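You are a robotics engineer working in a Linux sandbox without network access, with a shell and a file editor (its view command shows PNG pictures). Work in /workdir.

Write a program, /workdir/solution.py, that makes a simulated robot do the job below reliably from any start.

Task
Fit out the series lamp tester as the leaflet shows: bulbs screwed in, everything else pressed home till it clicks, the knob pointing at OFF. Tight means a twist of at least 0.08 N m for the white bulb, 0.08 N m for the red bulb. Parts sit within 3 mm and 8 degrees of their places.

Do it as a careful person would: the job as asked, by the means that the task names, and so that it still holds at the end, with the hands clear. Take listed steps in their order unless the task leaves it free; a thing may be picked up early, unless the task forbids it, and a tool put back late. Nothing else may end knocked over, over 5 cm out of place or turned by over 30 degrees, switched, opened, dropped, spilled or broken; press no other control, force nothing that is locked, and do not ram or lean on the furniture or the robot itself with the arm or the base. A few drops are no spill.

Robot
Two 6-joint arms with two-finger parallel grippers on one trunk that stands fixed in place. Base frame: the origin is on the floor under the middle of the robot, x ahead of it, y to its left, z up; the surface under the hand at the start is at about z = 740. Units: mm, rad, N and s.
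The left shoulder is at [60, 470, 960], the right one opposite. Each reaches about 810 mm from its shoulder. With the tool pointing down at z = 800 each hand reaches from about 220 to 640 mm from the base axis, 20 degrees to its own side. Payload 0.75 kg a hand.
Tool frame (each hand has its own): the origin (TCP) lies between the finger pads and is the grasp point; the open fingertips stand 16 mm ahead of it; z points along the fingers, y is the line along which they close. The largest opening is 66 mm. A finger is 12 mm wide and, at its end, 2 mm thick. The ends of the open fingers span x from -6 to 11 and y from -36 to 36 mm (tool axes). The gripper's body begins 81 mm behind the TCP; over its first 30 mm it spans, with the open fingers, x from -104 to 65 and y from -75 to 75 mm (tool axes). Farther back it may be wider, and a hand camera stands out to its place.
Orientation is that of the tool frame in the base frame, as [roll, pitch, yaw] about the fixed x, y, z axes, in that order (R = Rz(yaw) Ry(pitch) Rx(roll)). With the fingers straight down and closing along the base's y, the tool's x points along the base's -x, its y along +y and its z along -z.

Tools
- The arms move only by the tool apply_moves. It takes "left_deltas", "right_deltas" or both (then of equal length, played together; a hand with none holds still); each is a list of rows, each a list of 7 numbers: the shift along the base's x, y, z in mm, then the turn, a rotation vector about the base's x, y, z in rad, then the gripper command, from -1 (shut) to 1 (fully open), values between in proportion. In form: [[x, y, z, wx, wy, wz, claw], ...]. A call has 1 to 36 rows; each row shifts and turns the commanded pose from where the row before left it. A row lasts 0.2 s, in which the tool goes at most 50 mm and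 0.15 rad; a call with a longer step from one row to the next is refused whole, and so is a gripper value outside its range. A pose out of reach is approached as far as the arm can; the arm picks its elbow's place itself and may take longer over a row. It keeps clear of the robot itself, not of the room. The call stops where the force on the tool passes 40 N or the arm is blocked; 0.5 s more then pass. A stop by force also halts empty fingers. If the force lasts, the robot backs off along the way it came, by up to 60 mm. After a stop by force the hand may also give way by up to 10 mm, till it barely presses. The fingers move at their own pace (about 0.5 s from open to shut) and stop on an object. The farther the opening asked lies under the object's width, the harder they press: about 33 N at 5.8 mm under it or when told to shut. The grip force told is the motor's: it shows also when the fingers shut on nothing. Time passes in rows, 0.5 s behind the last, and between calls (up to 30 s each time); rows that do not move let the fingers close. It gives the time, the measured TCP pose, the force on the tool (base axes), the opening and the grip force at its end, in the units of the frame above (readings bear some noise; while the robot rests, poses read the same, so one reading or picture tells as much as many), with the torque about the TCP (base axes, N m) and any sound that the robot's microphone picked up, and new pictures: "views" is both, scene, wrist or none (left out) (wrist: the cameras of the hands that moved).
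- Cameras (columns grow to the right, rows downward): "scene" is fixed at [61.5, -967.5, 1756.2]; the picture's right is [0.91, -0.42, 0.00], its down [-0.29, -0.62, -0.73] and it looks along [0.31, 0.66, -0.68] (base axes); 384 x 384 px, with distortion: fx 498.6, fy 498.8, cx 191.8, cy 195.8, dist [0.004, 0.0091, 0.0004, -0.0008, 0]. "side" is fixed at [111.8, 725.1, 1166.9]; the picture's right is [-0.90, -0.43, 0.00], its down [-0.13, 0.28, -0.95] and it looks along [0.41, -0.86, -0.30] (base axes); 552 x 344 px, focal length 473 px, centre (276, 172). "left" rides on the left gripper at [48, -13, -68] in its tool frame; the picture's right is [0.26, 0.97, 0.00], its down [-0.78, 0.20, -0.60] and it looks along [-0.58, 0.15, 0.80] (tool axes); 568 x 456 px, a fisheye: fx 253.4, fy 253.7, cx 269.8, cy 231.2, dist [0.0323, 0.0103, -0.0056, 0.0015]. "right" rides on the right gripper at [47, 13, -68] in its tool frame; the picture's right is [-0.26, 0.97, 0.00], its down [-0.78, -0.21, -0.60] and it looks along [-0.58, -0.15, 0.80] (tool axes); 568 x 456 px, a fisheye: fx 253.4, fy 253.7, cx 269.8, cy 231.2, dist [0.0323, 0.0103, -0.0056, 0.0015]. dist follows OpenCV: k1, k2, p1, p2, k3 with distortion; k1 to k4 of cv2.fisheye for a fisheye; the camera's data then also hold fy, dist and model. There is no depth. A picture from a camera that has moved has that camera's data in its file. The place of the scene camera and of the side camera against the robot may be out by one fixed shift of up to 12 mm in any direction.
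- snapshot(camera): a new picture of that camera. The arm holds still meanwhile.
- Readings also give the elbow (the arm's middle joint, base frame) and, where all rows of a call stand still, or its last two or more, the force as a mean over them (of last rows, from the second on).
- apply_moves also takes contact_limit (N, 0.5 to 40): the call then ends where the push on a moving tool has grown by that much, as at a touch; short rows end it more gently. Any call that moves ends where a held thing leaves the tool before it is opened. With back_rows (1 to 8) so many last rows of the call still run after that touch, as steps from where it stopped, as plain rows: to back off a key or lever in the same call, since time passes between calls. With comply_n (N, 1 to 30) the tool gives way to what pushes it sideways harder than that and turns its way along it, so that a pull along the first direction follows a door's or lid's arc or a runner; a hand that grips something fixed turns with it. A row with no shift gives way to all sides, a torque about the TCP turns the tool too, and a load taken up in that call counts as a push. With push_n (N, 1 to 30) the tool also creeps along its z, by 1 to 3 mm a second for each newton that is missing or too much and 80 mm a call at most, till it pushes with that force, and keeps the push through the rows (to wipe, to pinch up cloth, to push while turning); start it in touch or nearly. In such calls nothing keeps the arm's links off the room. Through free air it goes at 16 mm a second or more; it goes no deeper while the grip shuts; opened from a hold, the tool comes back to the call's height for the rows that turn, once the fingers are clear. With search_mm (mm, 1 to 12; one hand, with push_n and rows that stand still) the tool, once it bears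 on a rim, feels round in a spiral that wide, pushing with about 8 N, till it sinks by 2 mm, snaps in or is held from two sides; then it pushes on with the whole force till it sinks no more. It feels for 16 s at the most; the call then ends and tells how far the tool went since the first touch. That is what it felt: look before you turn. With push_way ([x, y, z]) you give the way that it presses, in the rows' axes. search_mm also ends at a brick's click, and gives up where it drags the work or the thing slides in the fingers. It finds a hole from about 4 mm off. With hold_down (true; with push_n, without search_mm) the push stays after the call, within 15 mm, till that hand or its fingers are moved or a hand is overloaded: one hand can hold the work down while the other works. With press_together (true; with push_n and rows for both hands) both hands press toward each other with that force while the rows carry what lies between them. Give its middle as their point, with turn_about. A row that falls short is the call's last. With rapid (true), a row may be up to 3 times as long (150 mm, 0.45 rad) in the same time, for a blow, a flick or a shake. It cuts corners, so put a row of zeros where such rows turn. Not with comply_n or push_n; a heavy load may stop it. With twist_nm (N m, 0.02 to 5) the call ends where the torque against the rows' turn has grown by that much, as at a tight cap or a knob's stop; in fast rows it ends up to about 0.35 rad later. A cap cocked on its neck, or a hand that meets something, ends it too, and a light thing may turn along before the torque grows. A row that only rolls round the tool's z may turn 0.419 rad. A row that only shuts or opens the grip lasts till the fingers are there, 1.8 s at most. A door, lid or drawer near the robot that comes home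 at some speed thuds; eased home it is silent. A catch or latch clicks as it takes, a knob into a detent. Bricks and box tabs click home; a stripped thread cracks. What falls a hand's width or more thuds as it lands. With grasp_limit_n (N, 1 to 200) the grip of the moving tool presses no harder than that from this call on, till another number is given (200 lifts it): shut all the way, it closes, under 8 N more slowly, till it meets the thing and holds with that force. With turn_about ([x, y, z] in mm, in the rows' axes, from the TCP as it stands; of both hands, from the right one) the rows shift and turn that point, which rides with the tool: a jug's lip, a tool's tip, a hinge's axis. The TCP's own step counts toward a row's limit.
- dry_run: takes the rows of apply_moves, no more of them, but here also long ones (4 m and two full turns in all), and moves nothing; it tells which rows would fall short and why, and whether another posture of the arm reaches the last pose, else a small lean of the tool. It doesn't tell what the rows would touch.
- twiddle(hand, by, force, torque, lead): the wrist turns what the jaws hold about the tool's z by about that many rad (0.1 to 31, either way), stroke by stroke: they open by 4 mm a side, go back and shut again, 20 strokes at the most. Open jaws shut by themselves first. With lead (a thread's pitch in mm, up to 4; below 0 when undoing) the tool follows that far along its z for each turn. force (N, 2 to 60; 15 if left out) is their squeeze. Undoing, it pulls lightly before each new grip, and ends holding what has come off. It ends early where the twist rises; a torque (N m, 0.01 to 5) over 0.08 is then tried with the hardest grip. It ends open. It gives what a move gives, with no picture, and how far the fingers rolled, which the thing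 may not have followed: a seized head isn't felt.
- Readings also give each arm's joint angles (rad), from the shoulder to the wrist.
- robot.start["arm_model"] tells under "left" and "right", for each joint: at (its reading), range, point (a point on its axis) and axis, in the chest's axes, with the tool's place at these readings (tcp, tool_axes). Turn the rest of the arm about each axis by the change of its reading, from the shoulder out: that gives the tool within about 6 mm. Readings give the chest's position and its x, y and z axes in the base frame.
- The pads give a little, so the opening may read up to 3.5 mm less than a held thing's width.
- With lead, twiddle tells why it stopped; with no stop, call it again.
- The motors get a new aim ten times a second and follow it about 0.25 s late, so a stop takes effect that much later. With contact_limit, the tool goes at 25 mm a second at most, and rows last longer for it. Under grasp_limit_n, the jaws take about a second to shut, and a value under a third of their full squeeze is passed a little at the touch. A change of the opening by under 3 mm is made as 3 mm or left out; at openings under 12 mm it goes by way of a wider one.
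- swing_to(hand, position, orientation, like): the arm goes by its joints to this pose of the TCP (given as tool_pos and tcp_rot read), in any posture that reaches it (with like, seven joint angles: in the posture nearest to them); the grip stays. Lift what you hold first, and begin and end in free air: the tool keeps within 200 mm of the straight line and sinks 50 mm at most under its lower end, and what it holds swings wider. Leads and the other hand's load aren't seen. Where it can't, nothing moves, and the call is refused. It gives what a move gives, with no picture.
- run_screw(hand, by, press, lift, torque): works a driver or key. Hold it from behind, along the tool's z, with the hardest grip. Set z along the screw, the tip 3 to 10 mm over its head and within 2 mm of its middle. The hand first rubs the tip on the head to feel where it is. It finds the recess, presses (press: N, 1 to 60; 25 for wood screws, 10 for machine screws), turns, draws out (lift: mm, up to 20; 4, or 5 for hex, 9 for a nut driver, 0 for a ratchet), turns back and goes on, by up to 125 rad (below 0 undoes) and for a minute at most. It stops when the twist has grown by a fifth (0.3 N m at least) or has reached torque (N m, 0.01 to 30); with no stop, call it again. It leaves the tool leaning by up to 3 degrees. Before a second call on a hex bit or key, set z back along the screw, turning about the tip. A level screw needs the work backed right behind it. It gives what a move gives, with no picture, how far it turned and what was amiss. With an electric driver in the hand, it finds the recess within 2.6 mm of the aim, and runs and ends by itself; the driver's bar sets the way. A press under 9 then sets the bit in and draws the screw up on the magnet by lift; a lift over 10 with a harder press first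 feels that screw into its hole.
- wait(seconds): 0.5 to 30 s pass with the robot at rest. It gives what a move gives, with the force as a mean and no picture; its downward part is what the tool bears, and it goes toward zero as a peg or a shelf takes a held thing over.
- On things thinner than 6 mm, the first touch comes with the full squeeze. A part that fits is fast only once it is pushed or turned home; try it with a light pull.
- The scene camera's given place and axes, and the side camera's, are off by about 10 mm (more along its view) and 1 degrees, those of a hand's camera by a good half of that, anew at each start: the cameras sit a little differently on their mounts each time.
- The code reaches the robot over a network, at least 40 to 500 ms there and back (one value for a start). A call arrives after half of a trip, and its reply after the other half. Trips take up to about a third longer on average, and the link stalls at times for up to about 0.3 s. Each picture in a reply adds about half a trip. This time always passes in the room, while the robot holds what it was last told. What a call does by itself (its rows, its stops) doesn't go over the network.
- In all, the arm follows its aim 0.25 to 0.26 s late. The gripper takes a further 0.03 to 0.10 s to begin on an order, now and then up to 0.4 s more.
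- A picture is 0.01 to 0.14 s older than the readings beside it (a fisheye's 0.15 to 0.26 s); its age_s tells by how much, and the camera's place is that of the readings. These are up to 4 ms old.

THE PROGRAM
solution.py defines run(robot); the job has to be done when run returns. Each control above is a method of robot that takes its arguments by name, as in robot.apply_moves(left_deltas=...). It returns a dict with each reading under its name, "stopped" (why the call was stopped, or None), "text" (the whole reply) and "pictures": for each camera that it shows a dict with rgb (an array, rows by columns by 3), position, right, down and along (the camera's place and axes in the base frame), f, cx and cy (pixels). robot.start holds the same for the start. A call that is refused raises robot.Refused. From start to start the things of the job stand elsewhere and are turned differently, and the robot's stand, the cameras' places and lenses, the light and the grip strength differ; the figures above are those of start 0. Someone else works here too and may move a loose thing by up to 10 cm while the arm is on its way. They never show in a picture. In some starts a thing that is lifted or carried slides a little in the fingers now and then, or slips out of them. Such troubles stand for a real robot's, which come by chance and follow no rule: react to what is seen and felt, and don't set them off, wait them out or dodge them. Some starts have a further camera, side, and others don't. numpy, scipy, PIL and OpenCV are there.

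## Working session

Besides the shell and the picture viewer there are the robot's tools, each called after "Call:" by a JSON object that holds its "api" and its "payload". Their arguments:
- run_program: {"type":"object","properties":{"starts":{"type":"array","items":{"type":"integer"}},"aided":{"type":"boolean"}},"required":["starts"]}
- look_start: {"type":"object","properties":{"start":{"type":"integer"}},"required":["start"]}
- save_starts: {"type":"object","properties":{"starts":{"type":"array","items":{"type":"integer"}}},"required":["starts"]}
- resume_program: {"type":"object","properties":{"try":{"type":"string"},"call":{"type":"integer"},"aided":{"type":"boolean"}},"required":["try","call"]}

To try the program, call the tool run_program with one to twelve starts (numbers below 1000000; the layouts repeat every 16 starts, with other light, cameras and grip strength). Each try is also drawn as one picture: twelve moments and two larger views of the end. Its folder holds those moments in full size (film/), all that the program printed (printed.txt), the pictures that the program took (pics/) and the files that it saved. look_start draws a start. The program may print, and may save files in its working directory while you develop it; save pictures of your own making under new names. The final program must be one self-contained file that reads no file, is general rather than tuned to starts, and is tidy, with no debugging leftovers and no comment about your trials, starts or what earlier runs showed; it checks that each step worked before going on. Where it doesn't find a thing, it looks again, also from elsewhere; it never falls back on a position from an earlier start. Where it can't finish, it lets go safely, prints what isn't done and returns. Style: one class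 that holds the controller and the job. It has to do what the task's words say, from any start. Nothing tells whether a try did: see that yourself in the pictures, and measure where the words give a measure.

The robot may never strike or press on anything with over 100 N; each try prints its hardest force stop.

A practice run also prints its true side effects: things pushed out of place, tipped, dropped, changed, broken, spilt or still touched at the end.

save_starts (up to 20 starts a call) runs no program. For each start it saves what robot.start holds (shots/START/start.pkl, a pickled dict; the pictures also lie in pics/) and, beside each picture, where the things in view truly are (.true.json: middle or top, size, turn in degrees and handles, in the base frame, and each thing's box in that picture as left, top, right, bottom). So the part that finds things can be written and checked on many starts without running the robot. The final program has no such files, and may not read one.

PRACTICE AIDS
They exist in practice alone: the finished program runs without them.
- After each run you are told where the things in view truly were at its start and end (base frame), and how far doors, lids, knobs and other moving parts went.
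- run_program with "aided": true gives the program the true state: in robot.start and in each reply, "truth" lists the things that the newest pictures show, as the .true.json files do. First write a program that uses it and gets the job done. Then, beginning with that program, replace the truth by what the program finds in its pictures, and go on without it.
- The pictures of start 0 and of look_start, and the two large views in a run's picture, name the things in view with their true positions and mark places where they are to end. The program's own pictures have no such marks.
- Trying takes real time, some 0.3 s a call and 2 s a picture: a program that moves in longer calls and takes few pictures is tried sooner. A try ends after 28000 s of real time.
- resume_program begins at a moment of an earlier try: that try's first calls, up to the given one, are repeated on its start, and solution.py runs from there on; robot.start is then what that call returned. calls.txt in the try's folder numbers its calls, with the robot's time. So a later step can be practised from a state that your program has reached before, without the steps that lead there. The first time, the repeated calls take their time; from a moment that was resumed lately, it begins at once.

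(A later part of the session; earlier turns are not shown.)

```bash
cd /workdir; cat > survey.py <<'E'
import json,glob,pickle
for s in range(16):
    T={}
    d=pickle.load(open(f'shots/{s}/start.pkl','rb'))
    print('== start',s,list(d['pictures'])[3:], d['left_tool_pos'],d['right_tool_pos'])
    for f in glob.glob(f'shots/{s}/pics/*.true.json'):
        for t in json.load(open(f))['things']:
            if 'size' not in t: print('   ??',f,t); continue
            T[(t['name'],tuple(t['centre']))]=t
    o=[]
    for k in sorted(T):
        t=T[k]; n=t['name'].split(); o.append('%s %d,%d,%d y%d t%d'%(n[0][:5]+n[-1][:3],*t['centre'],t['yaw'],t['tilt']))
    print(' | '.join(o))
E
python3 survey.py
```

```text
== start 0 ['side'] [335.7, 110.1, 1030.6] [312.5, -165.7, 1106.1]
blacklin 444,-431,753 y-1 t113 | blacklin 598,-407,755 y175 t90 | blacklin 625,-310,768 y12 t0 | bluecap 415,66,760 y128 t101 | chinacar 630,-365,768 y-90 t0 | chinacar 670,-437,757 y-90 t103 | greencap 389,131,757 y4 t90 | oranglen 526,-438,748 y96 t0 | redbul 674,241,768 y176 t78 | regulkno 501,-359,758 y-144 t0 | serietes 560,-65,782 y-90 t0 | testeboa 560,-65,753 y-90 t0 | whitebul 590,219,769 y25 t78 | yellocap 476,186,762 y-76 t90
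== start 1 ['side'] [342.1, 240.3, 999.1] [337.2, -100.5, 974.2]
   ?? shots/1/pics/000_side.true.json {'name': 'blue work t-shirt', 'centre': [477.0, -412.0, 784.0], 'corners': [[388.0, -341.0, 743.0], [410.0, -557.0, 747.0], [585.0, -484.0, 750.0], [540.0, -337.0, 801.0]], 'top_z': 885.0, 'own_corners': [[383.0, -420.0, 743.0], [487.0, -394.0, 742.0], [396.0, -537.0, 752.0], [409.0, -353.0, 741.0]], 'lies_open': 0.12, 'neck': [586.0, -444.0, 744.0], 'box': [327, 122, 386, 169]}
   ?? shots/1/pics/000_scene.true.json {'name': 'blue work t-shirt', 'centre': [477.0, -412.0, 784.0], 'corners': [[388.0, -341.0, 743.0], [410.0, -557.0, 747.0], [585.0, -484.0, 750.0], [540.0, -337.0, 801.0]], 'top_z': 885.0, 'own_corners': [[383.0, -420.0, 743.0], [487.0, -394.0, 742.0], [396.0, -537.0, 752.0], [409.0, -353.0, 741.0]], 'lies_open': 0.12, 'neck': [586.0, -444.0, 744.0], 'box': [263, 233, 327, 301]}
   ?? shots/1/pics/000_right.true.json {'name': 'blue work t-shirt', 'centre': [477.0, -412.0, 784.0], 'corners': [[388.0, -341.0, 743.0], [410.0, -557.0, 747.0], [585.0, -484.0, 750.0], [540.0, -337.0, 801.0]], 'top_z': 885.0, 'own_corners': [[383.0, -420.0, 743.0], [487.0, -394.0, 742.0], [396.0, -537.0, 752.0], [409.0, -353.0, 741.0]], 'lies_open': 0.12, 'neck': [586.0, -444.0, 744.0], 'box': [52, 166, 168, 316]}
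   ?? shots/1/pics/000_left.true.json {'name': 'blue work t-shirt', 'centre': [477.0, -412.0, 784.0], 'corners': [[388.0, -341.0, 743.0], [410.0, -557.0, 747.0], [585.0, -484.0, 750.0], [540.0, -337.0, 801.0]], 'top_z': 885.0, 'own_corners': [[383.0, -420.0, 743.0], [487.0, -394.0, 742.0], [396.0, -537.0, 752.0], [409.0, -353.0, 741.0]], 'lies_open': 0.12, 'neck': [586.0, -444.0, 744.0], 'box': [-30, 170, -26, 186]}
blacklin 469,-187,755 y-25 t90 | blacklin 517,-240,755 y-160 t90 | blacklin 653,-157,746 y16 t90 | bluecap 328,353,755 y-57 t90 | chinacar 575,-181,760 y70 t90 | chinacar 588,-275,760 y-105 t90 | greencap 509,438,766 y57 t89 | oranglen 420,-220,757 y-90 t0 | redbul 729,464,760 y144 t78 | regulkno 422,-264,758 y-64 t0 | serietes 510,85,782 y-90 t0 | testeboa 510,85,753 y-90 t0 | whitebul 721,347,760 y-145 t78 | yellocap 362,228,752 y73 t90
== start 2 ['side'] [347.3, 61.9, 1030.4] [294.1, -196.7, 1097.3]
blacklin 358,-419,746 y105 t90 | blacklin 370,-354,751 y46 t77 | blacklin 606,-429,754 y1 t116 | bluecap 507,160,764 y-59 t90 | chinacar 542,-368,763 y-175 t100 | chinacar 651,-351,757 y0 t87 | greencap 290,262,758 y6 t90 | oranglen 526,-455,748 y-150 t180 | redbul 613,267,768 y-144 t78 | regulkno 440,-438,754 y-90 t21 | serietes 510,-65,782 y-90 t0 | testeboa 510,-65,753 y-90 t0 | whitebul 681,154,759 y-28 t78 | yellocap 328,87,752 y55 t90
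== start 3 ['side'] [361.3, 210.3, 1032.0] [359.8, -670.8, 965.1]
blacklin 387,-171,755 y-2 t90 | blacklin 581,-246,755 y87 t90 | blacklin 651,-207,751 y11 t90 | bluecap 319,233,755 y-86 t90 | brighcoi 465,-770,774 y0 t0 | brighcoi 535,-720,774 y0 t0 | chinacar 516,-213,760 y127 t90 | chinacar 664,-146,757 y18 t180 | darkcoi 465,-720,774 y0 t0 | darkcoi 465,-620,774 y0 t0 | greencap 535,416,767 y28 t90 | oranglen 518,-312,750 y116 t139 | redbul 676,488,760 y-93 t78 | regulkno 407,-287,754 y97 t21 | whitebul 585,310,786 y-90 t0 | yellocap 324,317,752 y-119 t90
== start 4 ['side'] [306.0, 178.9, 1094.0] [334.2, -111.8, 1045.7]
blacklin 433,-268,755 y141 t90 | blacklin 488,-344,751 y-98 t90 | blacklin 641,-272,768 y65 t0 | bluecap 492,298,764 y-100 t90 | chinacar 680,-227,760 y4 t90 | chinacar 711,-288,752 y16 t64 | greencap 417,385,762 y130 t102 | oranglen 475,-296,757 y-102 t0 | redbul 590,369,768 y165 t78 | regulkno 547,-315,758 y-109 t0 | serietes 560,35,782 y-90 t0 | testeboa 560,35,753 y-90 t0 | whitebul 595,302,768 y135 t78 | yellocap 366,241,753 y18 t90
== start 5 ['side'] [350.8, 31.4, 1013.1] [345.8, -234.0, 1006.4]
   ?? shots/5/pics/000_side.true.json {'name': 'blue work t-shirt', 'centre': [477.0, -562.0, 784.0], 'corners': [[388.0, -491.0, 743.0], [410.0, -707.0, 747.0], [585.0, -634.0, 750.0], [540.0, -487.0, 801.0]], 'top_z': 885.0, 'own_corners': [[383.0, -570.0, 743.0], [487.0, -544.0, 742.0], [396.0, -687.0, 752.0], [409.0, -503.0, 741.0]], 'lies_open': 0.12, 'neck': [586.0, -594.0, 744.0], 'box': [290, 76, 352, 128]}
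   ?? shots/5/pics/000_scene.true.json {'name': 'blue work t-shirt', 'centre': [477.0, -562.0, 784.0], 'corners': [[388.0, -491.0, 743.0], [410.0, -707.0, 747.0], [585.0, -634.0, 750.0], [540.0, -487.0, 801.0]], 'top_z': 885.0, 'own_corners': [[383.0, -570.0, 743.0], [487.0, -544.0, 742.0], [396.0, -687.0, 752.0], [409.0, -503.0, 741.0]], 'lies_open': 0.12, 'neck': [586.0, -594.0, 744.0], 'box': [290, 289, 388, 392]}
   ?? shots/5/pics/000_right.true.json {'name': 'blue work t-shirt', 'centre': [477.0, -562.0, 784.0], 'corners': [[388.0, -491.0, 743.0], [410.0, -707.0, 747.0], [585.0, -634.0, 750.0], [540.0, -487.0, 801.0]], 'top_z': 885.0, 'own_corners': [[383.0, -570.0, 743.0], [487.0, -544.0, 742.0], [396.0, -687.0, 752.0], [409.0, -503.0, 741.0]], 'lies_open': 0.12, 'neck': [586.0, -594.0, 744.0], 'box': [64, 167, 177, 298]}
   ?? shots/5/pics/000_left.true.json {'name': 'blue work t-shirt', 'centre': [477.0, -562.0, 784.0], 'corners': [[388.0, -491.0, 743.0], [410.0, -707.0, 747.0], [585.0, -634.0, 750.0], [540.0, -487.0, 801.0]], 'top_z': 885.0, 'own_corners': [[383.0, -570.0, 743.0], [487.0, -544.0, 742.0], [396.0, -687.0, 752.0], [409.0, -503.0, 741.0]], 'lies_open': 0.12, 'neck': [586.0, -594.0, 744.0], 'box': [-30, 110, -1, 188]}
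blacklin 377,-338,753 y-10 t93 | blacklin 472,-347,755 y0 t90 | blacklin 561,-325,755 y-106 t90 | bluecap 272,294,755 y-178 t90 | chinacar 395,-399,760 y-170 t90 | chinacar 602,-425,760 y-110 t90 | greencap 344,105,757 y-35 t90 | oranglen 446,-379,757 y147 t0 | redbul 546,232,769 y93 t78 | regulkno 450,-436,754 y148 t23 | serietes 510,-65,782 y-90 t0 | testeboa 510,-65,753 y-90 t0 | whitebul 585,160,786 y-90 t0 | yellocap 344,167,752 y47 t90
== start 6 ['side'] [324.6, 139.8, 1021.1] [306.5, -176.5, 1105.9]
blacklin 460,-367,755 y113 t90 | blacklin 528,-274,755 y-124 t90 | blacklin 715,-341,746 y-104 t90 | bluecap 384,223,755 y-147 t90 | chinacar 596,-351,760 y-124 t90 | chinacar 705,-246,752 y12 t51 | greencap 426,374,757 y-15 t90 | oranglen 460,-287,757 y6 t0 | redbul 688,332,765 y14 t65 | regulkno 571,-279,758 y86 t0 | serietes 560,-15,782 y-90 t0 | testeboa 560,-15,753 y-90 t0 | whitebul 631,248,769 y-173 t77 | yellocap 361,129,752 y46 t90
== start 7 ['side'] [342.7, 83.2, 973.9] [355.5, -219.8, 1055.9]
   ?? shots/7/pics/000_side.true.json {'name': 'blue work t-shirt', 'centre': [527.0, -512.0, 784.0], 'corners': [[438.0, -441.0, 743.0], [460.0, -657.0, 747.0], [635.0, -584.0, 750.0], [590.0, -437.0, 801.0]], 'top_z': 885.0, 'own_corners': [[433.0, -520.0, 743.0], [537.0, -494.0, 742.0], [446.0, -637.0, 752.0], [459.0, -453.0, 741.0]], 'lies_open': 0.12, 'neck': [636.0, -544.0, 744.0], 'box': [329, 245, 508, 344]}
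   ?? shots/7/pics/000_scene.true.json {'name': 'blue work t-shirt', 'centre': [527.0, -512.0, 784.0], 'corners': [[438.0, -441.0, 743.0], [460.0, -657.0, 747.0], [635.0, -584.0, 750.0], [590.0, -437.0, 801.0]], 'top_z': 885.0, 'own_corners': [[433.0, -520.0, 743.0], [537.0, -494.0, 742.0], [446.0, -637.0, 752.0], [459.0, -453.0, 741.0]], 'lies_open': 0.12, 'neck': [636.0, -544.0, 744.0], 'box': [227, 299, 332, 392]}
   ?? shots/7/pics/000_right.true.json {'name': 'blue work t-shirt', 'centre': [527.0, -512.0, 784.0], 'corners': [[438.0, -441.0, 743.0], [460.0, -657.0, 747.0], [635.0, -584.0, 750.0], [590.0, -437.0, 801.0]], 'top_z': 885.0, 'own_corners': [[433.0, -520.0, 743.0], [537.0, -494.0, 742.0], [446.0, -637.0, 752.0], [459.0, -453.0, 741.0]], 'lies_open': 0.12, 'neck': [636.0, -544.0, 744.0], 'box': [86, 180, 199, 307]}
   ?? shots/7/pics/000_left.true.json {'name': 'blue work t-shirt', 'centre': [527.0, -512.0, 784.0], 'corners': [[438.0, -441.0, 743.0], [460.0, -657.0, 747.0], [635.0, -584.0, 750.0], [590.0, -437.0, 801.0]], 'top_z': 885.0, 'own_corners': [[433.0, -520.0, 743.0], [537.0, -494.0, 742.0], [446.0, -637.0, 752.0], [459.0, -453.0, 741.0]], 'lies_open': 0.12, 'neck': [636.0, -544.0, 744.0], 'box': [-32, 175, -21, 206]}
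blacklin 426,-312,750 y-87 t99 | blacklin 443,-365,755 y9 t90 | blacklin 527,-280,755 y121 t90 | bluecap 406,137,755 y-165 t90 | chinacar 617,-362,760 y-119 t90 | chinacar 671,-271,760 y6 t90 | greencap 541,203,766 y-129 t90 | oranglen 696,-360,748 y-43 t0 | redbul 601,313,769 y-100 t78 | regulkno 501,-318,758 y-172 t0 | serietes 560,-15,782 y-90 t0 | testeboa 560,-15,753 y-90 t0 | whitebul 635,210,786 y-90 t0 | yellocap 487,420,753 y42 t90
== start 8 ['side'] [345.7, 72.6, 1030.2] [349.4, -228.6, 1043.5]
   ?? shots/8/pics/000_side.true.json {'name': 'blue work t-shirt', 'centre': [527.0, -512.0, 784.0], 'corners': [[438.0, -441.0, 743.0], [460.0, -657.0, 747.0], [635.0, -584.0, 750.0], [590.0, -437.0, 801.0]], 'top_z': 885.0, 'own_corners': [[433.0, -520.0, 743.0], [537.0, -494.0, 742.0], [446.0, -637.0, 752.0], [459.0, -453.0, 741.0]], 'lies_open': 0.12, 'neck': [636.0, -544.0, 744.0], 'box': [287, 114, 361, 174]}
   ?? shots/8/pics/000_scene.true.json {'name': 'blue work t-shirt', 'centre': [527.0, -512.0, 784.0], 'corners': [[438.0, -441.0, 743.0], [460.0, -657.0, 747.0], [635.0, -584.0, 750.0], [590.0, -437.0, 801.0]], 'top_z': 885.0, 'own_corners': [[433.0, -520.0, 743.0], [537.0, -494.0, 742.0], [446.0, -637.0, 752.0], [459.0, -453.0, 741.0]], 'lies_open': 0.12, 'neck': [636.0, -544.0, 744.0], 'box': [215, 321, 347, 393]}
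   ?? shots/8/pics/000_right.true.json {'name': 'blue work t-shirt', 'centre': [527.0, -512.0, 784.0], 'corners': [[438.0, -441.0, 743.0], [460.0, -657.0, 747.0], [635.0, -584.0, 750.0], [590.0, -437.0, 801.0]], 'top_z': 885.0, 'own_corners': [[433.0, -520.0, 743.0], [537.0, -494.0, 742.0], [446.0, -637.0, 752.0], [459.0, -453.0, 741.0]], 'lies_open': 0.12, 'neck': [636.0, -544.0, 744.0], 'box': [92, 203, 210, 327]}
   ?? shots/8/pics/000_left.true.json {'name': 'blue work t-shirt', 'centre': [527.0, -512.0, 784.0], 'corners': [[438.0, -441.0, 743.0], [460.0, -657.0, 747.0], [635.0, -584.0, 750.0], [590.0, -437.0, 801.0]], 'top_z': 885.0, 'own_corners': [[433.0, -520.0, 743.0], [537.0, -494.0, 742.0], [446.0, -637.0, 752.0], [459.0, -453.0, 741.0]], 'lies_open': 0.12, 'neck': [636.0, -544.0, 744.0], 'box': [-31, 117, 23, 203]}
blacklin 512,-361,755 y0 t90 | blacklin 681,-380,755 y22 t119 | blacklin 711,-321,746 y-84 t90 | bluecap 387,202,755 y-178 t90 | chinacar 493,-286,760 y-102 t90 | chinacar 573,-261,760 y162 t90 | greencap 383,128,757 y108 t90 | oranglen 436,-268,757 y91 t0 | redbul 699,239,762 y-65 t90 | regulkno 425,-339,755 y-71 t25 | serietes 560,-15,782 y-90 t0 | testeboa 560,-15,753 y-90 t0 | whitebul 609,260,769 y-27 t79 | yellocap 445,232,761 y68 t90
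== start 9 ['side'] [335.8, 107.4, 974.5] [449.6, -300.8, 1014.3]
   ?? shots/9/pics/000_side.true.json {'name': 'blue work t-shirt', 'centre': [527.0, -512.0, 784.0], 'corners': [[438.0, -441.0, 743.0], [460.0, -657.0, 747.0], [635.0, -584.0, 750.0], [590.0, -437.0, 801.0]], 'top_z': 885.0, 'own_corners': [[433.0, -520.0, 743.0], [537.0, -494.0, 742.0], [446.0, -637.0, 752.0], [459.0, -453.0, 741.0]], 'lies_open': 0.12, 'neck': [636.0, -544.0, 744.0], 'box': [298, 125, 357, 171]}
   ?? shots/9/pics/000_scene.true.json {'name': 'blue work t-shirt', 'centre': [527.0, -512.0, 784.0], 'corners': [[438.0, -441.0, 743.0], [460.0, -657.0, 747.0], [635.0, -584.0, 750.0], [590.0, -437.0, 801.0]], 'top_z': 885.0, 'own_corners': [[433.0, -520.0, 743.0], [537.0, -494.0, 742.0], [446.0, -637.0, 752.0], [459.0, -453.0, 741.0]], 'lies_open': 0.12, 'neck': [636.0, -544.0, 744.0], 'box': [238, 330, 353, 393]}
   ?? shots/9/pics/000_right.true.json {'name': 'blue work t-shirt', 'centre': [527.0, -512.0, 784.0], 'corners': [[438.0, -441.0, 743.0], [460.0, -657.0, 747.0], [635.0, -584.0, 750.0], [590.0, -437.0, 801.0]], 'top_z': 885.0, 'own_corners': [[433.0, -520.0, 743.0], [537.0, -494.0, 742.0], [446.0, -637.0, 752.0], [459.0, -453.0, 741.0]], 'lies_open': 0.12, 'neck': [636.0, -544.0, 744.0], 'box': [65, 135, 208, 296]}
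   ?? shots/9/pics/000_left.true.json {'name': 'blue work t-shirt', 'centre': [527.0, -512.0, 784.0], 'corners': [[438.0, -441.0, 743.0], [460.0, -657.0, 747.0], [635.0, -584.0, 750.0], [590.0, -437.0, 801.0]], 'top_z': 885.0, 'own_corners': [[433.0, -520.0, 743.0], [537.0, -494.0, 742.0], [446.0, -637.0, 752.0], [459.0, -453.0, 741.0]], 'lies_open': 0.12, 'neck': [636.0, -544.0, 744.0], 'box': [-30, 129, -2, 182]}
blacklin 431,-261,755 y109 t90 | blacklin 466,-392,751 y107 t86 | blacklin 490,-309,755 y38 t90 | bluecap 291,206,755 y23 t90 | chinacar 598,-279,760 y-88 t90 | chinacar 683,-308,760 y-1 t90 | greencap 341,59,758 y36 t90 | oranglen 625,-362,757 y64 t0 | redbul 635,290,786 y-90 t0 | regulkno 527,-366,758 y-59 t0 | serietes 560,-15,782 y-90 t0 | testeboa 560,-15,753 y-90 t0 | whitebul 723,283,760 y70 t78 | yellocap 357,329,753 y20 t90
== start 10 ['side'] [331.7, 121.0, 1015.0] [360.7, -211.1, 1046.5]
blacklin 362,-337,746 y162 t90 | blacklin 410,-290,770 y-90 t0 | blacklin 514,-291,770 y98 t5 | bluecap 359,127,755 y71 t90 | chinacar 461,-428,760 y-90 t114 | chinacar 578,-434,758 y-90 t93 | greencap 337,241,757 y-54 t90 | oranglen 540,-346,757 y-142 t0 | redbul 585,240,786 y-90 t0 | regulkno 485,-370,758 y-90 t0 | serietes 510,-65,782 y-90 t0 | testeboa 510,-65,753 y-90 t0 | whitebul 690,140,760 y120 t78 | yellocap 468,174,761 y24 t90
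== start 11 ['side'] [346.6, 234.4, 1009.0] [346.2, -62.9, 1003.6]
blacklin 445,-182,755 y24 t90 | blacklin 453,-257,755 y7 t90 | blacklin 655,-246,755 y87 t90 | bluecap 486,330,764 y-107 t90 | chinacar 473,-165,774 y115 t99 | chinacar 630,-140,768 y-90 t0 | greencap 324,482,758 y-10 t90 | oranglen 638,-286,748 y165 t0 | redbul 749,302,760 y106 t78 | regulkno 583,-248,758 y-40 t0 | serietes 560,85,782 y-90 t0 | testeboa 560,85,753 y-90 t0 | whitebul 574,332,768 y177 t78 | yellocap 368,448,753 y-36 t90
== start 12 ['side'] [351.4, 275.4, 1069.6] [275.2, -87.7, 1062.8]
   ?? shots/12/pics/000_side.true.json {'name': 'blue work t-shirt', 'centre': [477.0, -362.0, 784.0], 'corners': [[388.0, -291.0, 743.0], [410.0, -507.0, 747.0], [585.0, -434.0, 750.0], [540.0, -287.0, 801.0]], 'top_z': 885.0, 'own_corners': [[383.0, -370.0, 743.0], [487.0, -344.0, 742.0], [396.0, -487.0, 752.0], [409.0, -303.0, 741.0]], 'lies_open': 0.12, 'neck': [586.0, -394.0, 744.0], 'box': [324, 113, 396, 169]}
   ?? shots/12/pics/000_scene.true.json {'name': 'blue work t-shirt', 'centre': [477.0, -362.0, 784.0], 'corners': [[388.0, -291.0, 743.0], [410.0, -507.0, 747.0], [585.0, -434.0, 750.0], [540.0, -287.0, 801.0]], 'top_z': 885.0, 'own_corners': [[383.0, -370.0, 743.0], [487.0, -344.0, 742.0], [396.0, -487.0, 752.0], [409.0, -303.0, 741.0]], 'lies_open': 0.12, 'neck': [586.0, -394.0, 744.0], 'box': [238, 330, 358, 393]}
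   ?? shots/12/pics/000_right.true.json {'name': 'blue work t-shirt', 'centre': [477.0, -362.0, 784.0], 'corners': [[388.0, -291.0, 743.0], [410.0, -507.0, 747.0], [585.0, -434.0, 750.0], [540.0, -287.0, 801.0]], 'top_z': 885.0, 'own_corners': [[383.0, -370.0, 743.0], [487.0, -344.0, 742.0], [396.0, -487.0, 752.0], [409.0, -303.0, 741.0]], 'lies_open': 0.12, 'neck': [586.0, -394.0, 744.0], 'box': [131, 221, 225, 332]}
   ?? shots/12/pics/000_left.true.json {'name': 'blue work t-shirt', 'centre': [477.0, -362.0, 784.0], 'corners': [[388.0, -291.0, 743.0], [410.0, -507.0, 747.0], [585.0, -434.0, 750.0], [540.0, -287.0, 801.0]], 'top_z': 885.0, 'own_corners': [[383.0, -370.0, 743.0], [487.0, -344.0, 742.0], [396.0, -487.0, 752.0], [409.0, -303.0, 741.0]], 'lies_open': 0.12, 'neck': [586.0, -394.0, 744.0], 'box': [-30, 87, 13, 183]}
blacklin 389,-127,755 y45 t90 | blacklin 524,-120,755 y51 t90 | blacklin 635,-232,749 y18 t99 | bluecap 351,422,755 y-176 t90 | chinacar 418,-236,757 y-90 t104 | chinacar 579,-208,760 y-57 t90 | greencap 277,402,758 y146 t90 | oranglen 630,-178,757 y110 t0 | redbul 521,452,769 y-165 t78 | regulkno 485,-170,758 y-90 t0 | serietes 510,135,782 y-90 t0 | testeboa 510,135,753 y-90 t0 | whitebul 585,360,786 y-90 t0 | yellocap 360,507,752 y-146 t90
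== start 13 ['side'] [309.9, 171.2, 1058.7] [341.1, -86.0, 973.7]
   ?? shots/13/pics/000_side.true.json {'name': 'blue work t-shirt', 'centre': [477.0, -412.0, 784.0], 'corners': [[388.0, -341.0, 743.0], [410.0, -557.0, 747.0], [585.0, -484.0, 750.0], [540.0, -337.0, 801.0]], 'top_z': 885.0, 'own_corners': [[383.0, -420.0, 743.0], [487.0, -394.0, 742.0], [396.0, -537.0, 752.0], [409.0, -353.0, 741.0]], 'lies_open': 0.12, 'neck': [586.0, -444.0, 744.0], 'box': [300, 110, 361, 160]}
   ?? shots/13/pics/000_scene.true.json {'name': 'blue work t-shirt', 'centre': [477.0, -412.0, 784.0], 'corners': [[388.0, -341.0, 743.0], [410.0, -557.0, 747.0], [585.0, -484.0, 750.0], [540.0, -337.0, 801.0]], 'top_z': 885.0, 'own_corners': [[383.0, -420.0, 743.0], [487.0, -394.0, 742.0], [396.0, -537.0, 752.0], [409.0, -353.0, 741.0]], 'lies_open': 0.12, 'neck': [586.0, -444.0, 744.0], 'box': [37, 319, 145, 393]}
   ?? shots/13/pics/000_right.true.json {'name': 'blue work t-shirt', 'centre': [477.0, -412.0, 784.0], 'corners': [[388.0, -341.0, 743.0], [410.0, -557.0, 747.0], [585.0, -484.0, 750.0], [540.0, -337.0, 801.0]], 'top_z': 885.0, 'own_corners': [[383.0, -420.0, 743.0], [487.0, -394.0, 742.0], [396.0, -537.0, 752.0], [409.0, -353.0, 741.0]], 'lies_open': 0.12, 'neck': [586.0, -444.0, 744.0], 'box': [53, 194, 166, 334]}
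   ?? shots/13/pics/000_left.true.json {'name': 'blue work t-shirt', 'centre': [477.0, -412.0, 784.0], 'corners': [[388.0, -341.0, 743.0], [410.0, -557.0, 747.0], [585.0, -484.0, 750.0], [540.0, -337.0, 801.0]], 'top_z': 885.0, 'own_corners': [[383.0, -420.0, 743.0], [487.0, -394.0, 742.0], [396.0, -537.0, 752.0], [409.0, -353.0, 741.0]], 'lies_open': 0.12, 'neck': [586.0, -444.0, 744.0], 'box': [-30, 95, 29, 185]}
blacklin 485,-176,755 y-100 t90 | blacklin 534,-252,755 y157 t90 | blacklin 559,-177,755 y2 t90 | bluecap 431,337,764 y-109 t90 | chinacar 395,-176,760 y177 t90 | chinacar 647,-158,758 y0 t96 | greencap 401,412,766 y-30 t90 | oranglen 427,-247,757 y-97 t0 | redbul 615,361,768 y-107 t78 | regulkno 477,-266,758 y100 t0 | serietes 510,85,782 y-90 t0 | testeboa 510,85,753 y-90 t0 | whitebul 585,310,786 y-90 t0 | yellocap 316,215,752 y22 t90
== start 14 ['side'] [352.2, 225.4, 1054.3] [344.7, -72.2, 974.1]
   ?? shots/14/pics/000_side.true.json {'name': 'blue work t-shirt', 'centre': [477.0, -362.0, 784.0], 'corners': [[388.0, -291.0, 743.0], [410.0, -507.0, 747.0], [585.0, -434.0, 750.0], [540.0, -287.0, 801.0]], 'top_z': 885.0, 'own_corners': [[383.0, -370.0, 743.0], [487.0, -344.0, 742.0], [396.0, -487.0, 752.0], [409.0, -303.0, 741.0]], 'lies_open': 0.12, 'neck': [586.0, -394.0, 744.0], 'box': [291, 137, 338, 175]}
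   ?? shots/14/pics/000_scene.true.json {'name': 'blue work t-shirt', 'centre': [477.0, -362.0, 784.0], 'corners': [[388.0, -291.0, 743.0], [410.0, -507.0, 747.0], [585.0, -434.0, 750.0], [540.0, -287.0, 801.0]], 'top_z': 885.0, 'own_corners': [[383.0, -370.0, 743.0], [487.0, -344.0, 742.0], [396.0, -487.0, 752.0], [409.0, -303.0, 741.0]], 'lies_open': 0.12, 'neck': [586.0, -394.0, 744.0], 'box': [256, 40, 340, 115]}
   ?? shots/14/pics/000_right.true.json {'name': 'blue work t-shirt', 'centre': [477.0, -362.0, 784.0], 'corners': [[388.0, -291.0, 743.0], [410.0, -507.0, 747.0], [585.0, -434.0, 750.0], [540.0, -287.0, 801.0]], 'top_z': 885.0, 'own_corners': [[383.0, -370.0, 743.0], [487.0, -344.0, 742.0], [396.0, -487.0, 752.0], [409.0, -303.0, 741.0]], 'lies_open': 0.12, 'neck': [586.0, -394.0, 744.0], 'box': [65, 188, 175, 338]}
   ?? shots/14/pics/000_left.true.json {'name': 'blue work t-shirt', 'centre': [477.0, -362.0, 784.0], 'corners': [[388.0, -291.0, 743.0], [410.0, -507.0, 747.0], [585.0, -434.0, 750.0], [540.0, -287.0, 801.0]], 'top_z': 885.0, 'own_corners': [[383.0, -370.0, 743.0], [487.0, -344.0, 742.0], [396.0, -487.0, 752.0], [409.0, -303.0, 741.0]], 'lies_open': 0.12, 'neck': [586.0, -394.0, 744.0], 'box': [-31, 92, 14, 194]}
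blacklin 376,-145,750 y-85 t100 | blacklin 438,-179,755 y52 t90 | blacklin 522,-142,755 y86 t90 | bluecap 354,407,755 y93 t90 | chinacar 435,-87,763 y-180 t38 | chinacar 633,-241,757 y-90 t86 | greencap 404,383,767 y144 t90 | oranglen 388,-201,757 y-34 t0 | redbul 533,468,768 y82 t78 | regulkno 500,-213,758 y-141 t0 | serietes 510,135,782 y-90 t0 | testeboa 510,135,753 y-90 t0 | whitebul 567,397,768 y59 t78 | yellocap 323,277,752 y-150 t90
== start 15 ['side'] [347.0, 63.6, 973.7] [312.1, -167.7, 1100.5]
blacklin 364,-301,750 y40 t81 | blacklin 457,-431,754 y-75 t95 | blacklin 509,-328,755 y116 t90 | bluecap 367,142,760 y130 t78 | chinacar 527,-414,760 y-83 t90 | chinacar 666,-296,757 y17 t180 | greencap 332,242,757 y-120 t90 | oranglen 585,-330,757 y-23 t0 | redbul 544,221,768 y-31 t78 | regulkno 416,-349,758 y12 t0 | serietes 510,-65,782 y-90 t0 | testeboa 510,-65,753 y-90 t0 | whitebul 585,160,786 y-90 t0 | yellocap 315,135,752 y148 t90
```

View /workdir/v/sc0.png

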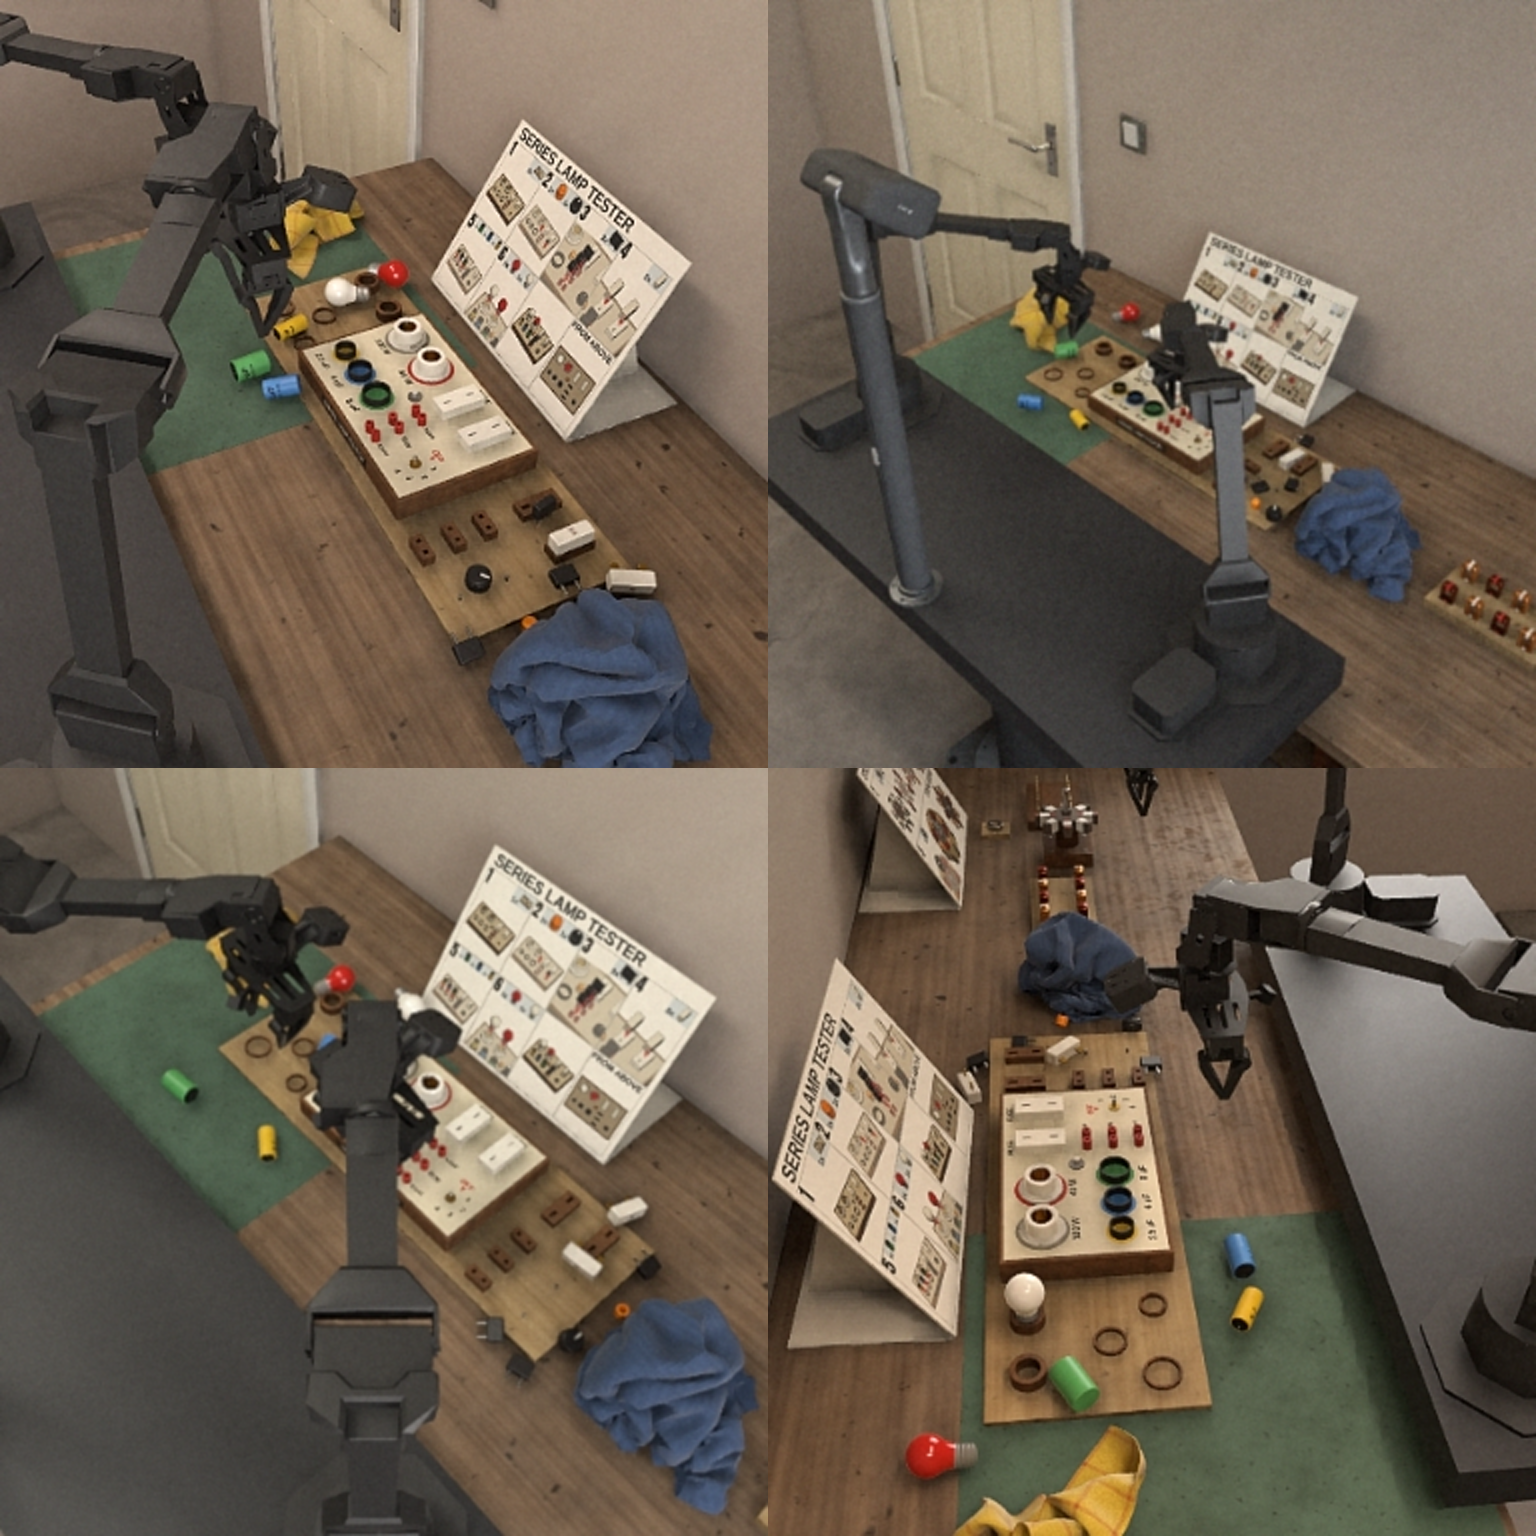

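```bash
cd /workdir; python3 -c "
import cv2,numpy as np
ims=[cv2.imread(f'shots/{s}/pics/000_scene.png') for s in range(4,16)]
cv2.imwrite('v/a.png',np.vstack([np.hstack(ims[4*k:4*k+4]) for k in range(3)]))
"
```

```text
(no output)
```

View /workdir/v/a.png

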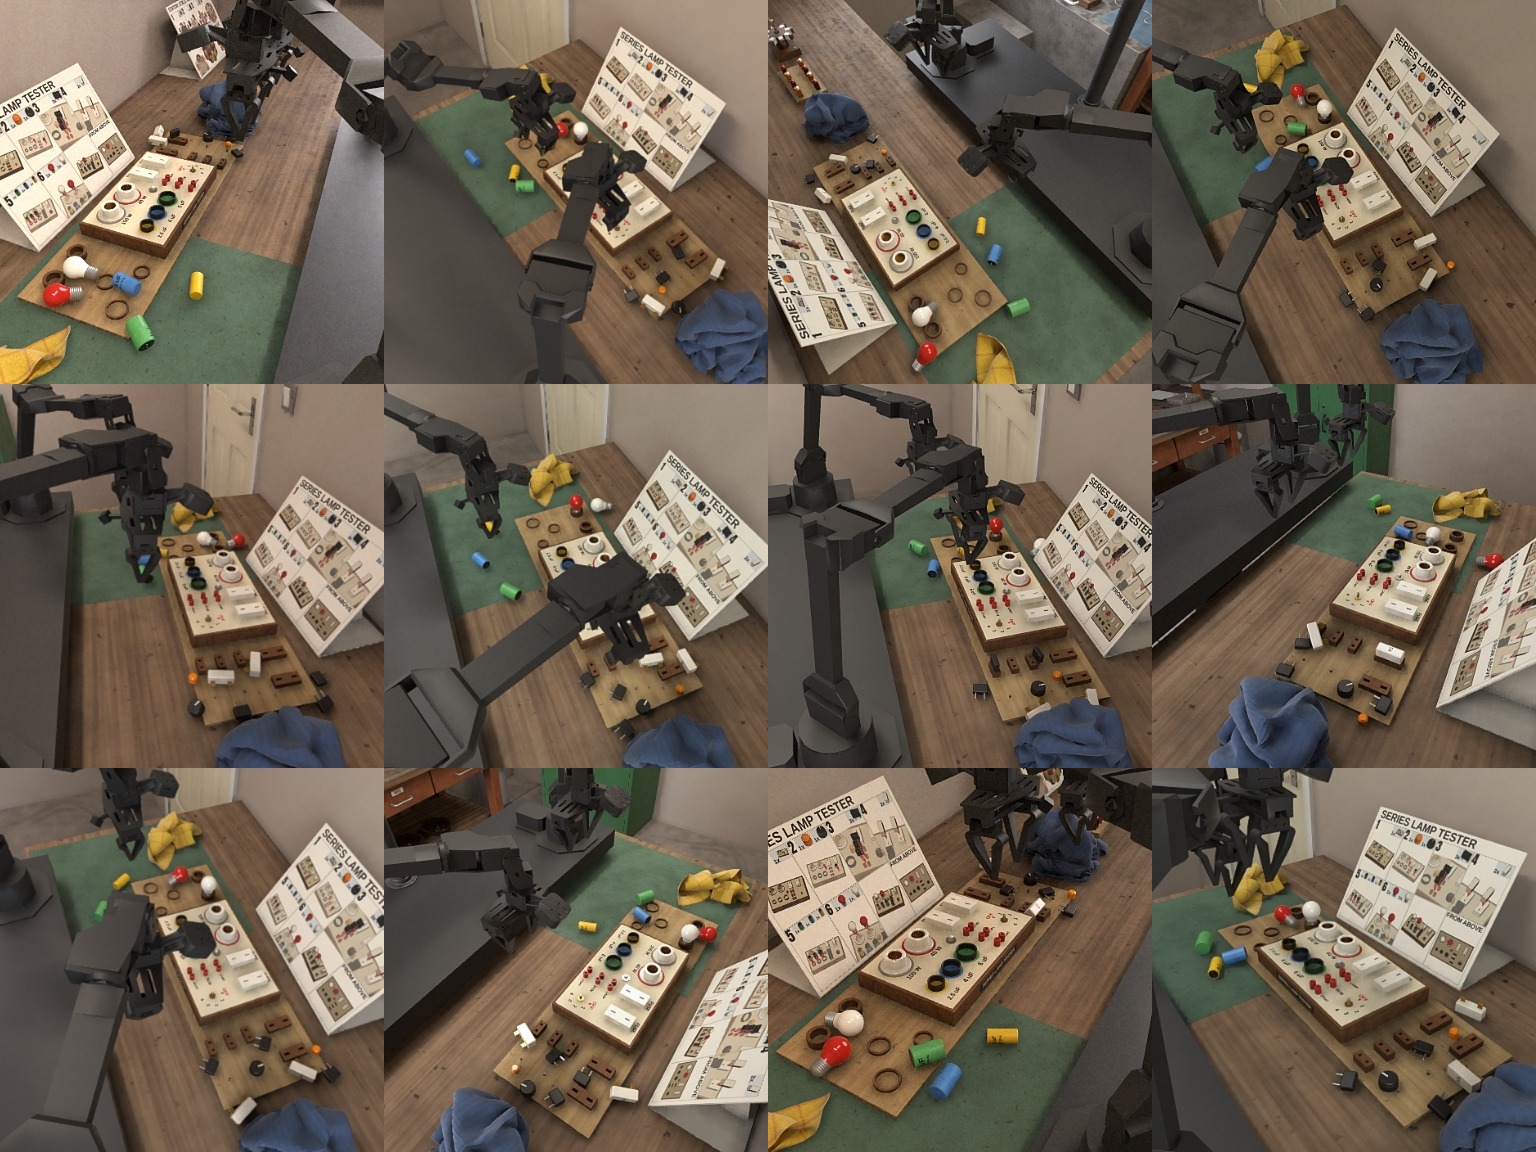

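```bash
cd /workdir; cat > solution.py <<'E'
import numpy as np, pickle, time
from scipy.spatial.transform import Rotation as Ro
def run(robot):
    log=[]; st={'r':robot.start}
    def keep(tag,r):
        log.append((tag,{k:v for k,v in r.items()})); st['r']=r if 'left_tool_pos' in r else st['r']
        return r
    keep('start',robot.start)
    print([k for k in dir(robot) if not k.startswith('_')])
    def pose(h):
        r=st['r']; return np.array(r[h+'_tool_pos']),Ro.from_euler('xyz',r[h+'_tcp_rot'])
    def go(h,p,R,g=1,views=None):
        p0,R0=pose(h); d=np.array(p)-p0; w=(R*R0.inv()).as_rotvec()
        n=int(max(np.linalg.norm(d)/30,np.linalg.norm(w)/0.12))+1
        rows=[[*(d/n),*(w/n),g]]*n+[[0,0,0,0,0,0,g]]*2
        t=time.time()
        r=keep(('go',h,list(p),R.as_matrix()),robot.apply_moves(**{h+'_deltas':[[float(x) for x in q] for q in rows]}))
        p1,R1=pose(h); print(h,p,'err',(p1-p).round(1),np.degrees((R1*R.inv()).as_rotvec()).round(1),r['stopped'],r['time_s'],round(time.time()-t,1))
    def snap(c):
        t=time.time(); r=keep(('snap',c),robot.snapshot(camera=c)); print('snap',round(time.time()-t,1)); return r
    D=Ro.from_euler('xyz',[np.pi,0,np.pi])
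    def ori(az,tilt,roll=0):
        return Ro.from_euler('z',az,degrees=True)*Ro.from_euler('y',-tilt,degrees=True)*D*Ro.from_euler('z',roll,degrees=True)
    go('left',[330,330,1000],ori(0,0))
    print(st['r']['text']); print(list(st['r']))
    r=snap('left'); print(list(r)); print(r['text'])
    for i in range(2): go('left',pose('left')[0],pose('left')[1])
    go('right',[560,-150,980],ori(20,40)); snap('right')
    go('right',[640,-120,930],ori(20,50)); snap('right')
    go('right',[660,-100,900],ori(25,45),g=1); snap('right')
    go('right',[560,-150,900],ori(30,20)); snap('right')
    go('right',[480,-150,860],ori(20,10)); snap('right')
    go('right',[480,-150,830],ori(0,0)); snap('right')
    go('right',[480,-330,860],ori(0,0)); snap('right')
    go('right',[580,-380,840],ori(0,0)); snap('right')
    go('right',[400,-380,900],ori(0,0),g=0); snap('right')
    go('right',[400,-380,900],ori(0,0),g=-1); snap('right')
    go('left',[560,100,980],ori(-20,40)); snap('left')
    go('left',[660,20,920],ori(-30,50)); snap('left')
    go('left',[560,40,880],ori(-30,30)); snap('left')
    go('left',[480,40,860],ori(-20,10)); snap('left')
    go('left',[520,200,860],ori(0,0)); snap('left')
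    go('left',[380,120,840],ori(0,0)); snap('left')
    print(robot.dry_run(left_deltas=[[240,-145,20,0,0,0,1]])['text'])
    print(st['r'].get('truth'))
    pickle.dump(log,open('log.pkl','wb'))
E
```

```text
(no output)
```

Call:
{"api": "run_program", "payload": {"starts": [0], "aided": true}}

```text
start 0: the program ran to its end; ended at 40 s after 37 calls; force stops 0; side effects: none; picture: runs/002_start0/film.png
truly, at the start (base frame, mm): white bulb middle [590.0, 219.0, 769.0], turned 25.0 degrees; red bulb middle [674.0, 241.0, 768.0], turned 176.0 degrees; china fuse carrier middle [670.0, -437.0, 757.0], turned -90.0 degrees; china fuse carrier middle [630.0, -365.0, 768.0], turned -90.0 degrees; yellow test capacitor middle [476.0, 186.0, 762.0], turned -76.0 degrees; blue test capacitor middle [415.0, 66.0, 760.0], turned 128.0 degrees; green test capacitor middle [389.0, 131.0, 757.0], turned 4.0 degrees; black shorting link middle [625.0, -310.0, 768.0], turned 12.0 degrees; black shorting link middle [444.0, -431.0, 753.0], turned -1.0 degrees; black shorting link middle [598.0, -407.0, 755.0], turned 175.0 degrees; regulator knob middle [501.0, -359.0, 758.0], turned -144.0 degrees; orange neon lens middle [526.0, -438.0, 748.0], turned 96.0 degrees; series lamp tester middle [560.0, -65.0, 782.0], turned -90.0 degrees; tester job board middle [560.0, -65.0, 753.0], turned -90.0 degrees
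truly, at the end (base frame, mm): white bulb middle [590.0, 219.0, 769.0], turned 25.0 degrees; red bulb middle [674.0, 241.0, 768.0], turned 176.0 degrees; china fuse carrier middle [670.0, -437.0, 757.0], turned -90.0 degrees; china fuse carrier middle [630.0, -365.0, 768.0], turned -90.0 degrees; yellow test capacitor middle [476.0, 186.0, 762.0], turned -76.0 degrees; blue test capacitor middle [415.0, 66.0, 760.0], turned 128.0 degrees; green test capacitor middle [389.0, 131.0, 757.0], turned 4.0 degrees; black shorting link middle [625.0, -310.0, 768.0], turned 12.0 degrees; black shorting link middle [444.0, -431.0, 753.0], turned -1.0 degrees; black shorting link middle [598.0, -407.0, 755.0], turned 175.0 degrees; regulator knob middle [501.0, -359.0, 758.0], turned -144.0 degrees; orange neon lens middle [526.0, -438.0, 748.0], turned 96.0 degrees; blue work t-shirt middle [527.0, -562.0, 784.0], its own corners (two of the hem, then the upper outer ends) [[434.0, -570.0, 743.0], [537.0, -544.0, 742.0], [446.0, -687.0, 752.0], [459.0, -503.0, 741.0]], the middle of its top edge [636.0, -593.0, 744.0], 12% lying open; series lamp tester middle [560.0, -65.0, 782.0], turned -90.0 degrees; tester job board middle [560.0, -65.0, 753.0], turned -90.0 degrees; dark running coil middle [515.0, -770.0, 774.0], turned 0.0 degrees
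45.0, 74.0], 'yaw': 25.0, 'tilt': 78, 'foot_top_z': [735.0, 802.0]}, {'name': 'red bulb', 'centre': [674.0, 241.0, 768.0], 'size': [45.0, 45.0, 74.0], 'yaw': 176.0, 'tilt': 78, 'foot_top_z': [733.0, 802.0]}, {'name': 'china fuse carrier', 'centre': [670.0, -437.0, 757.0], 'size': [22.0, 56.0, 34.0], 'yaw': -90.0, 'tilt': 103, 'foot_top_z': [740.0, 775.0]}, {'name': 'china fuse carrier', 'centre': [630.0, -365.0, 768.0], 'size': [22.0, 56.0, 34.0], 'yaw': -90.0, 'tilt': 0, 'foot_top_z': [751.0, 785.0]}, {'name': 'yellow test capacitor', 'centre': [476.0, 186.0, 762.0], 'size': [25.0, 25.0, 52.0], 'yaw': -76.0, 'tilt': 90, 'foot_top_z': [748.0, 775.0]}, {'name': 'blue test capacitor', 'centre': [415.0, 66.0, 760.0], 'size': [30.0, 30.0, 52.0], 'yaw': 128.0, 'tilt': 101, 'foot_top_z': [738.0, 781.0]}, {'name': 'green test capacitor', 'centre': [389.0, 131.0, 757.0], 'size': [35.0, 35.0, 52.0], 'yaw': 4.0, 'tilt': 90, 'foot_top_z': [740.0, 775.0]}, {'name': 'black shorting link', 'centre': [625.0, -310.0, 768.0], 'size': [33.0, 13.0, 38.0], 'yaw': 12.0, 'tilt': 0, 'foot_top_z': [749.0, 787.0]}, {'name': 'black shorting link', 'centre': [444.0, -431.0, 753.0], 'size': [33.0, 13.0, 38.0], 'yaw': -1.0, 'tilt': 113, 'foot_top_z': [740.0, 767.0]}, {'name': 'black shorting link', 'centre': [598.0, -407.0, 755.0], 'size': [33.0, 13.0, 38.0], 'yaw': 175.0, 'tilt': 90, 'foot_top_z': [749.0, 762.0]}, {'name': 'regulator knob', 'centre': [501.0, -359.0, 758.0], 'size': [32.0, 31.0, 19.0], 'yaw': -144.0, 'tilt': 0, 'foot_top_z': [749.0, 768.0]}, {'name': 'orange neon lens', 'centre': [526.0, -438.0, 748.0], 'size': [18.0, 18.0, 17.0], 'yaw': 96.0, 'tilt': 0, 'foot_top_z': [740.0, 757.0]}, {'name': 'blue work t-shirt', 'centre': [527.0, -562.0, 784.0], 'corners': [[438.0, -491.0, 743.0],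 [461.0, -707.0, 747.0], [636.0, -633.0, 750.0], [590.0, -486.0, 801.0]], 'top_z': 885.0, 'own_corners': [[434.0, -570.0, 743.0], [537.0, -544.0, 742.0], [446.0, -687.0, 752.0], [459.0, -503.0, 741.0]], 'lies_open': 0.12, 'neck': [636.0, -593.0, 744.0]}, {'name': 'series lamp tester', 'centre': [560.0, -65.0, 782.0], 'size': [332.0, 212.0, 67.0], 'yaw': -90.0, 'tilt': 0, 'foot_top_z': [749.0, 816.0]}, {'name': 'tester job board', 'centre': [560.0, -65.0, 753.0], 'size': [720.0, 250.0, 27.0], 'yaw': -90.0, 'tilt': 0, 'foot_top_z': [740.0, 767.0]}, {'name': 'dark running coil', 'centre': [515.0, -770.0, 774.0], 'size': [16.0, 26.0, 44.0], 'yaw': 0.0, 'tilt': 0, 'foot_top_z': [752.0, 796.0]}]
```

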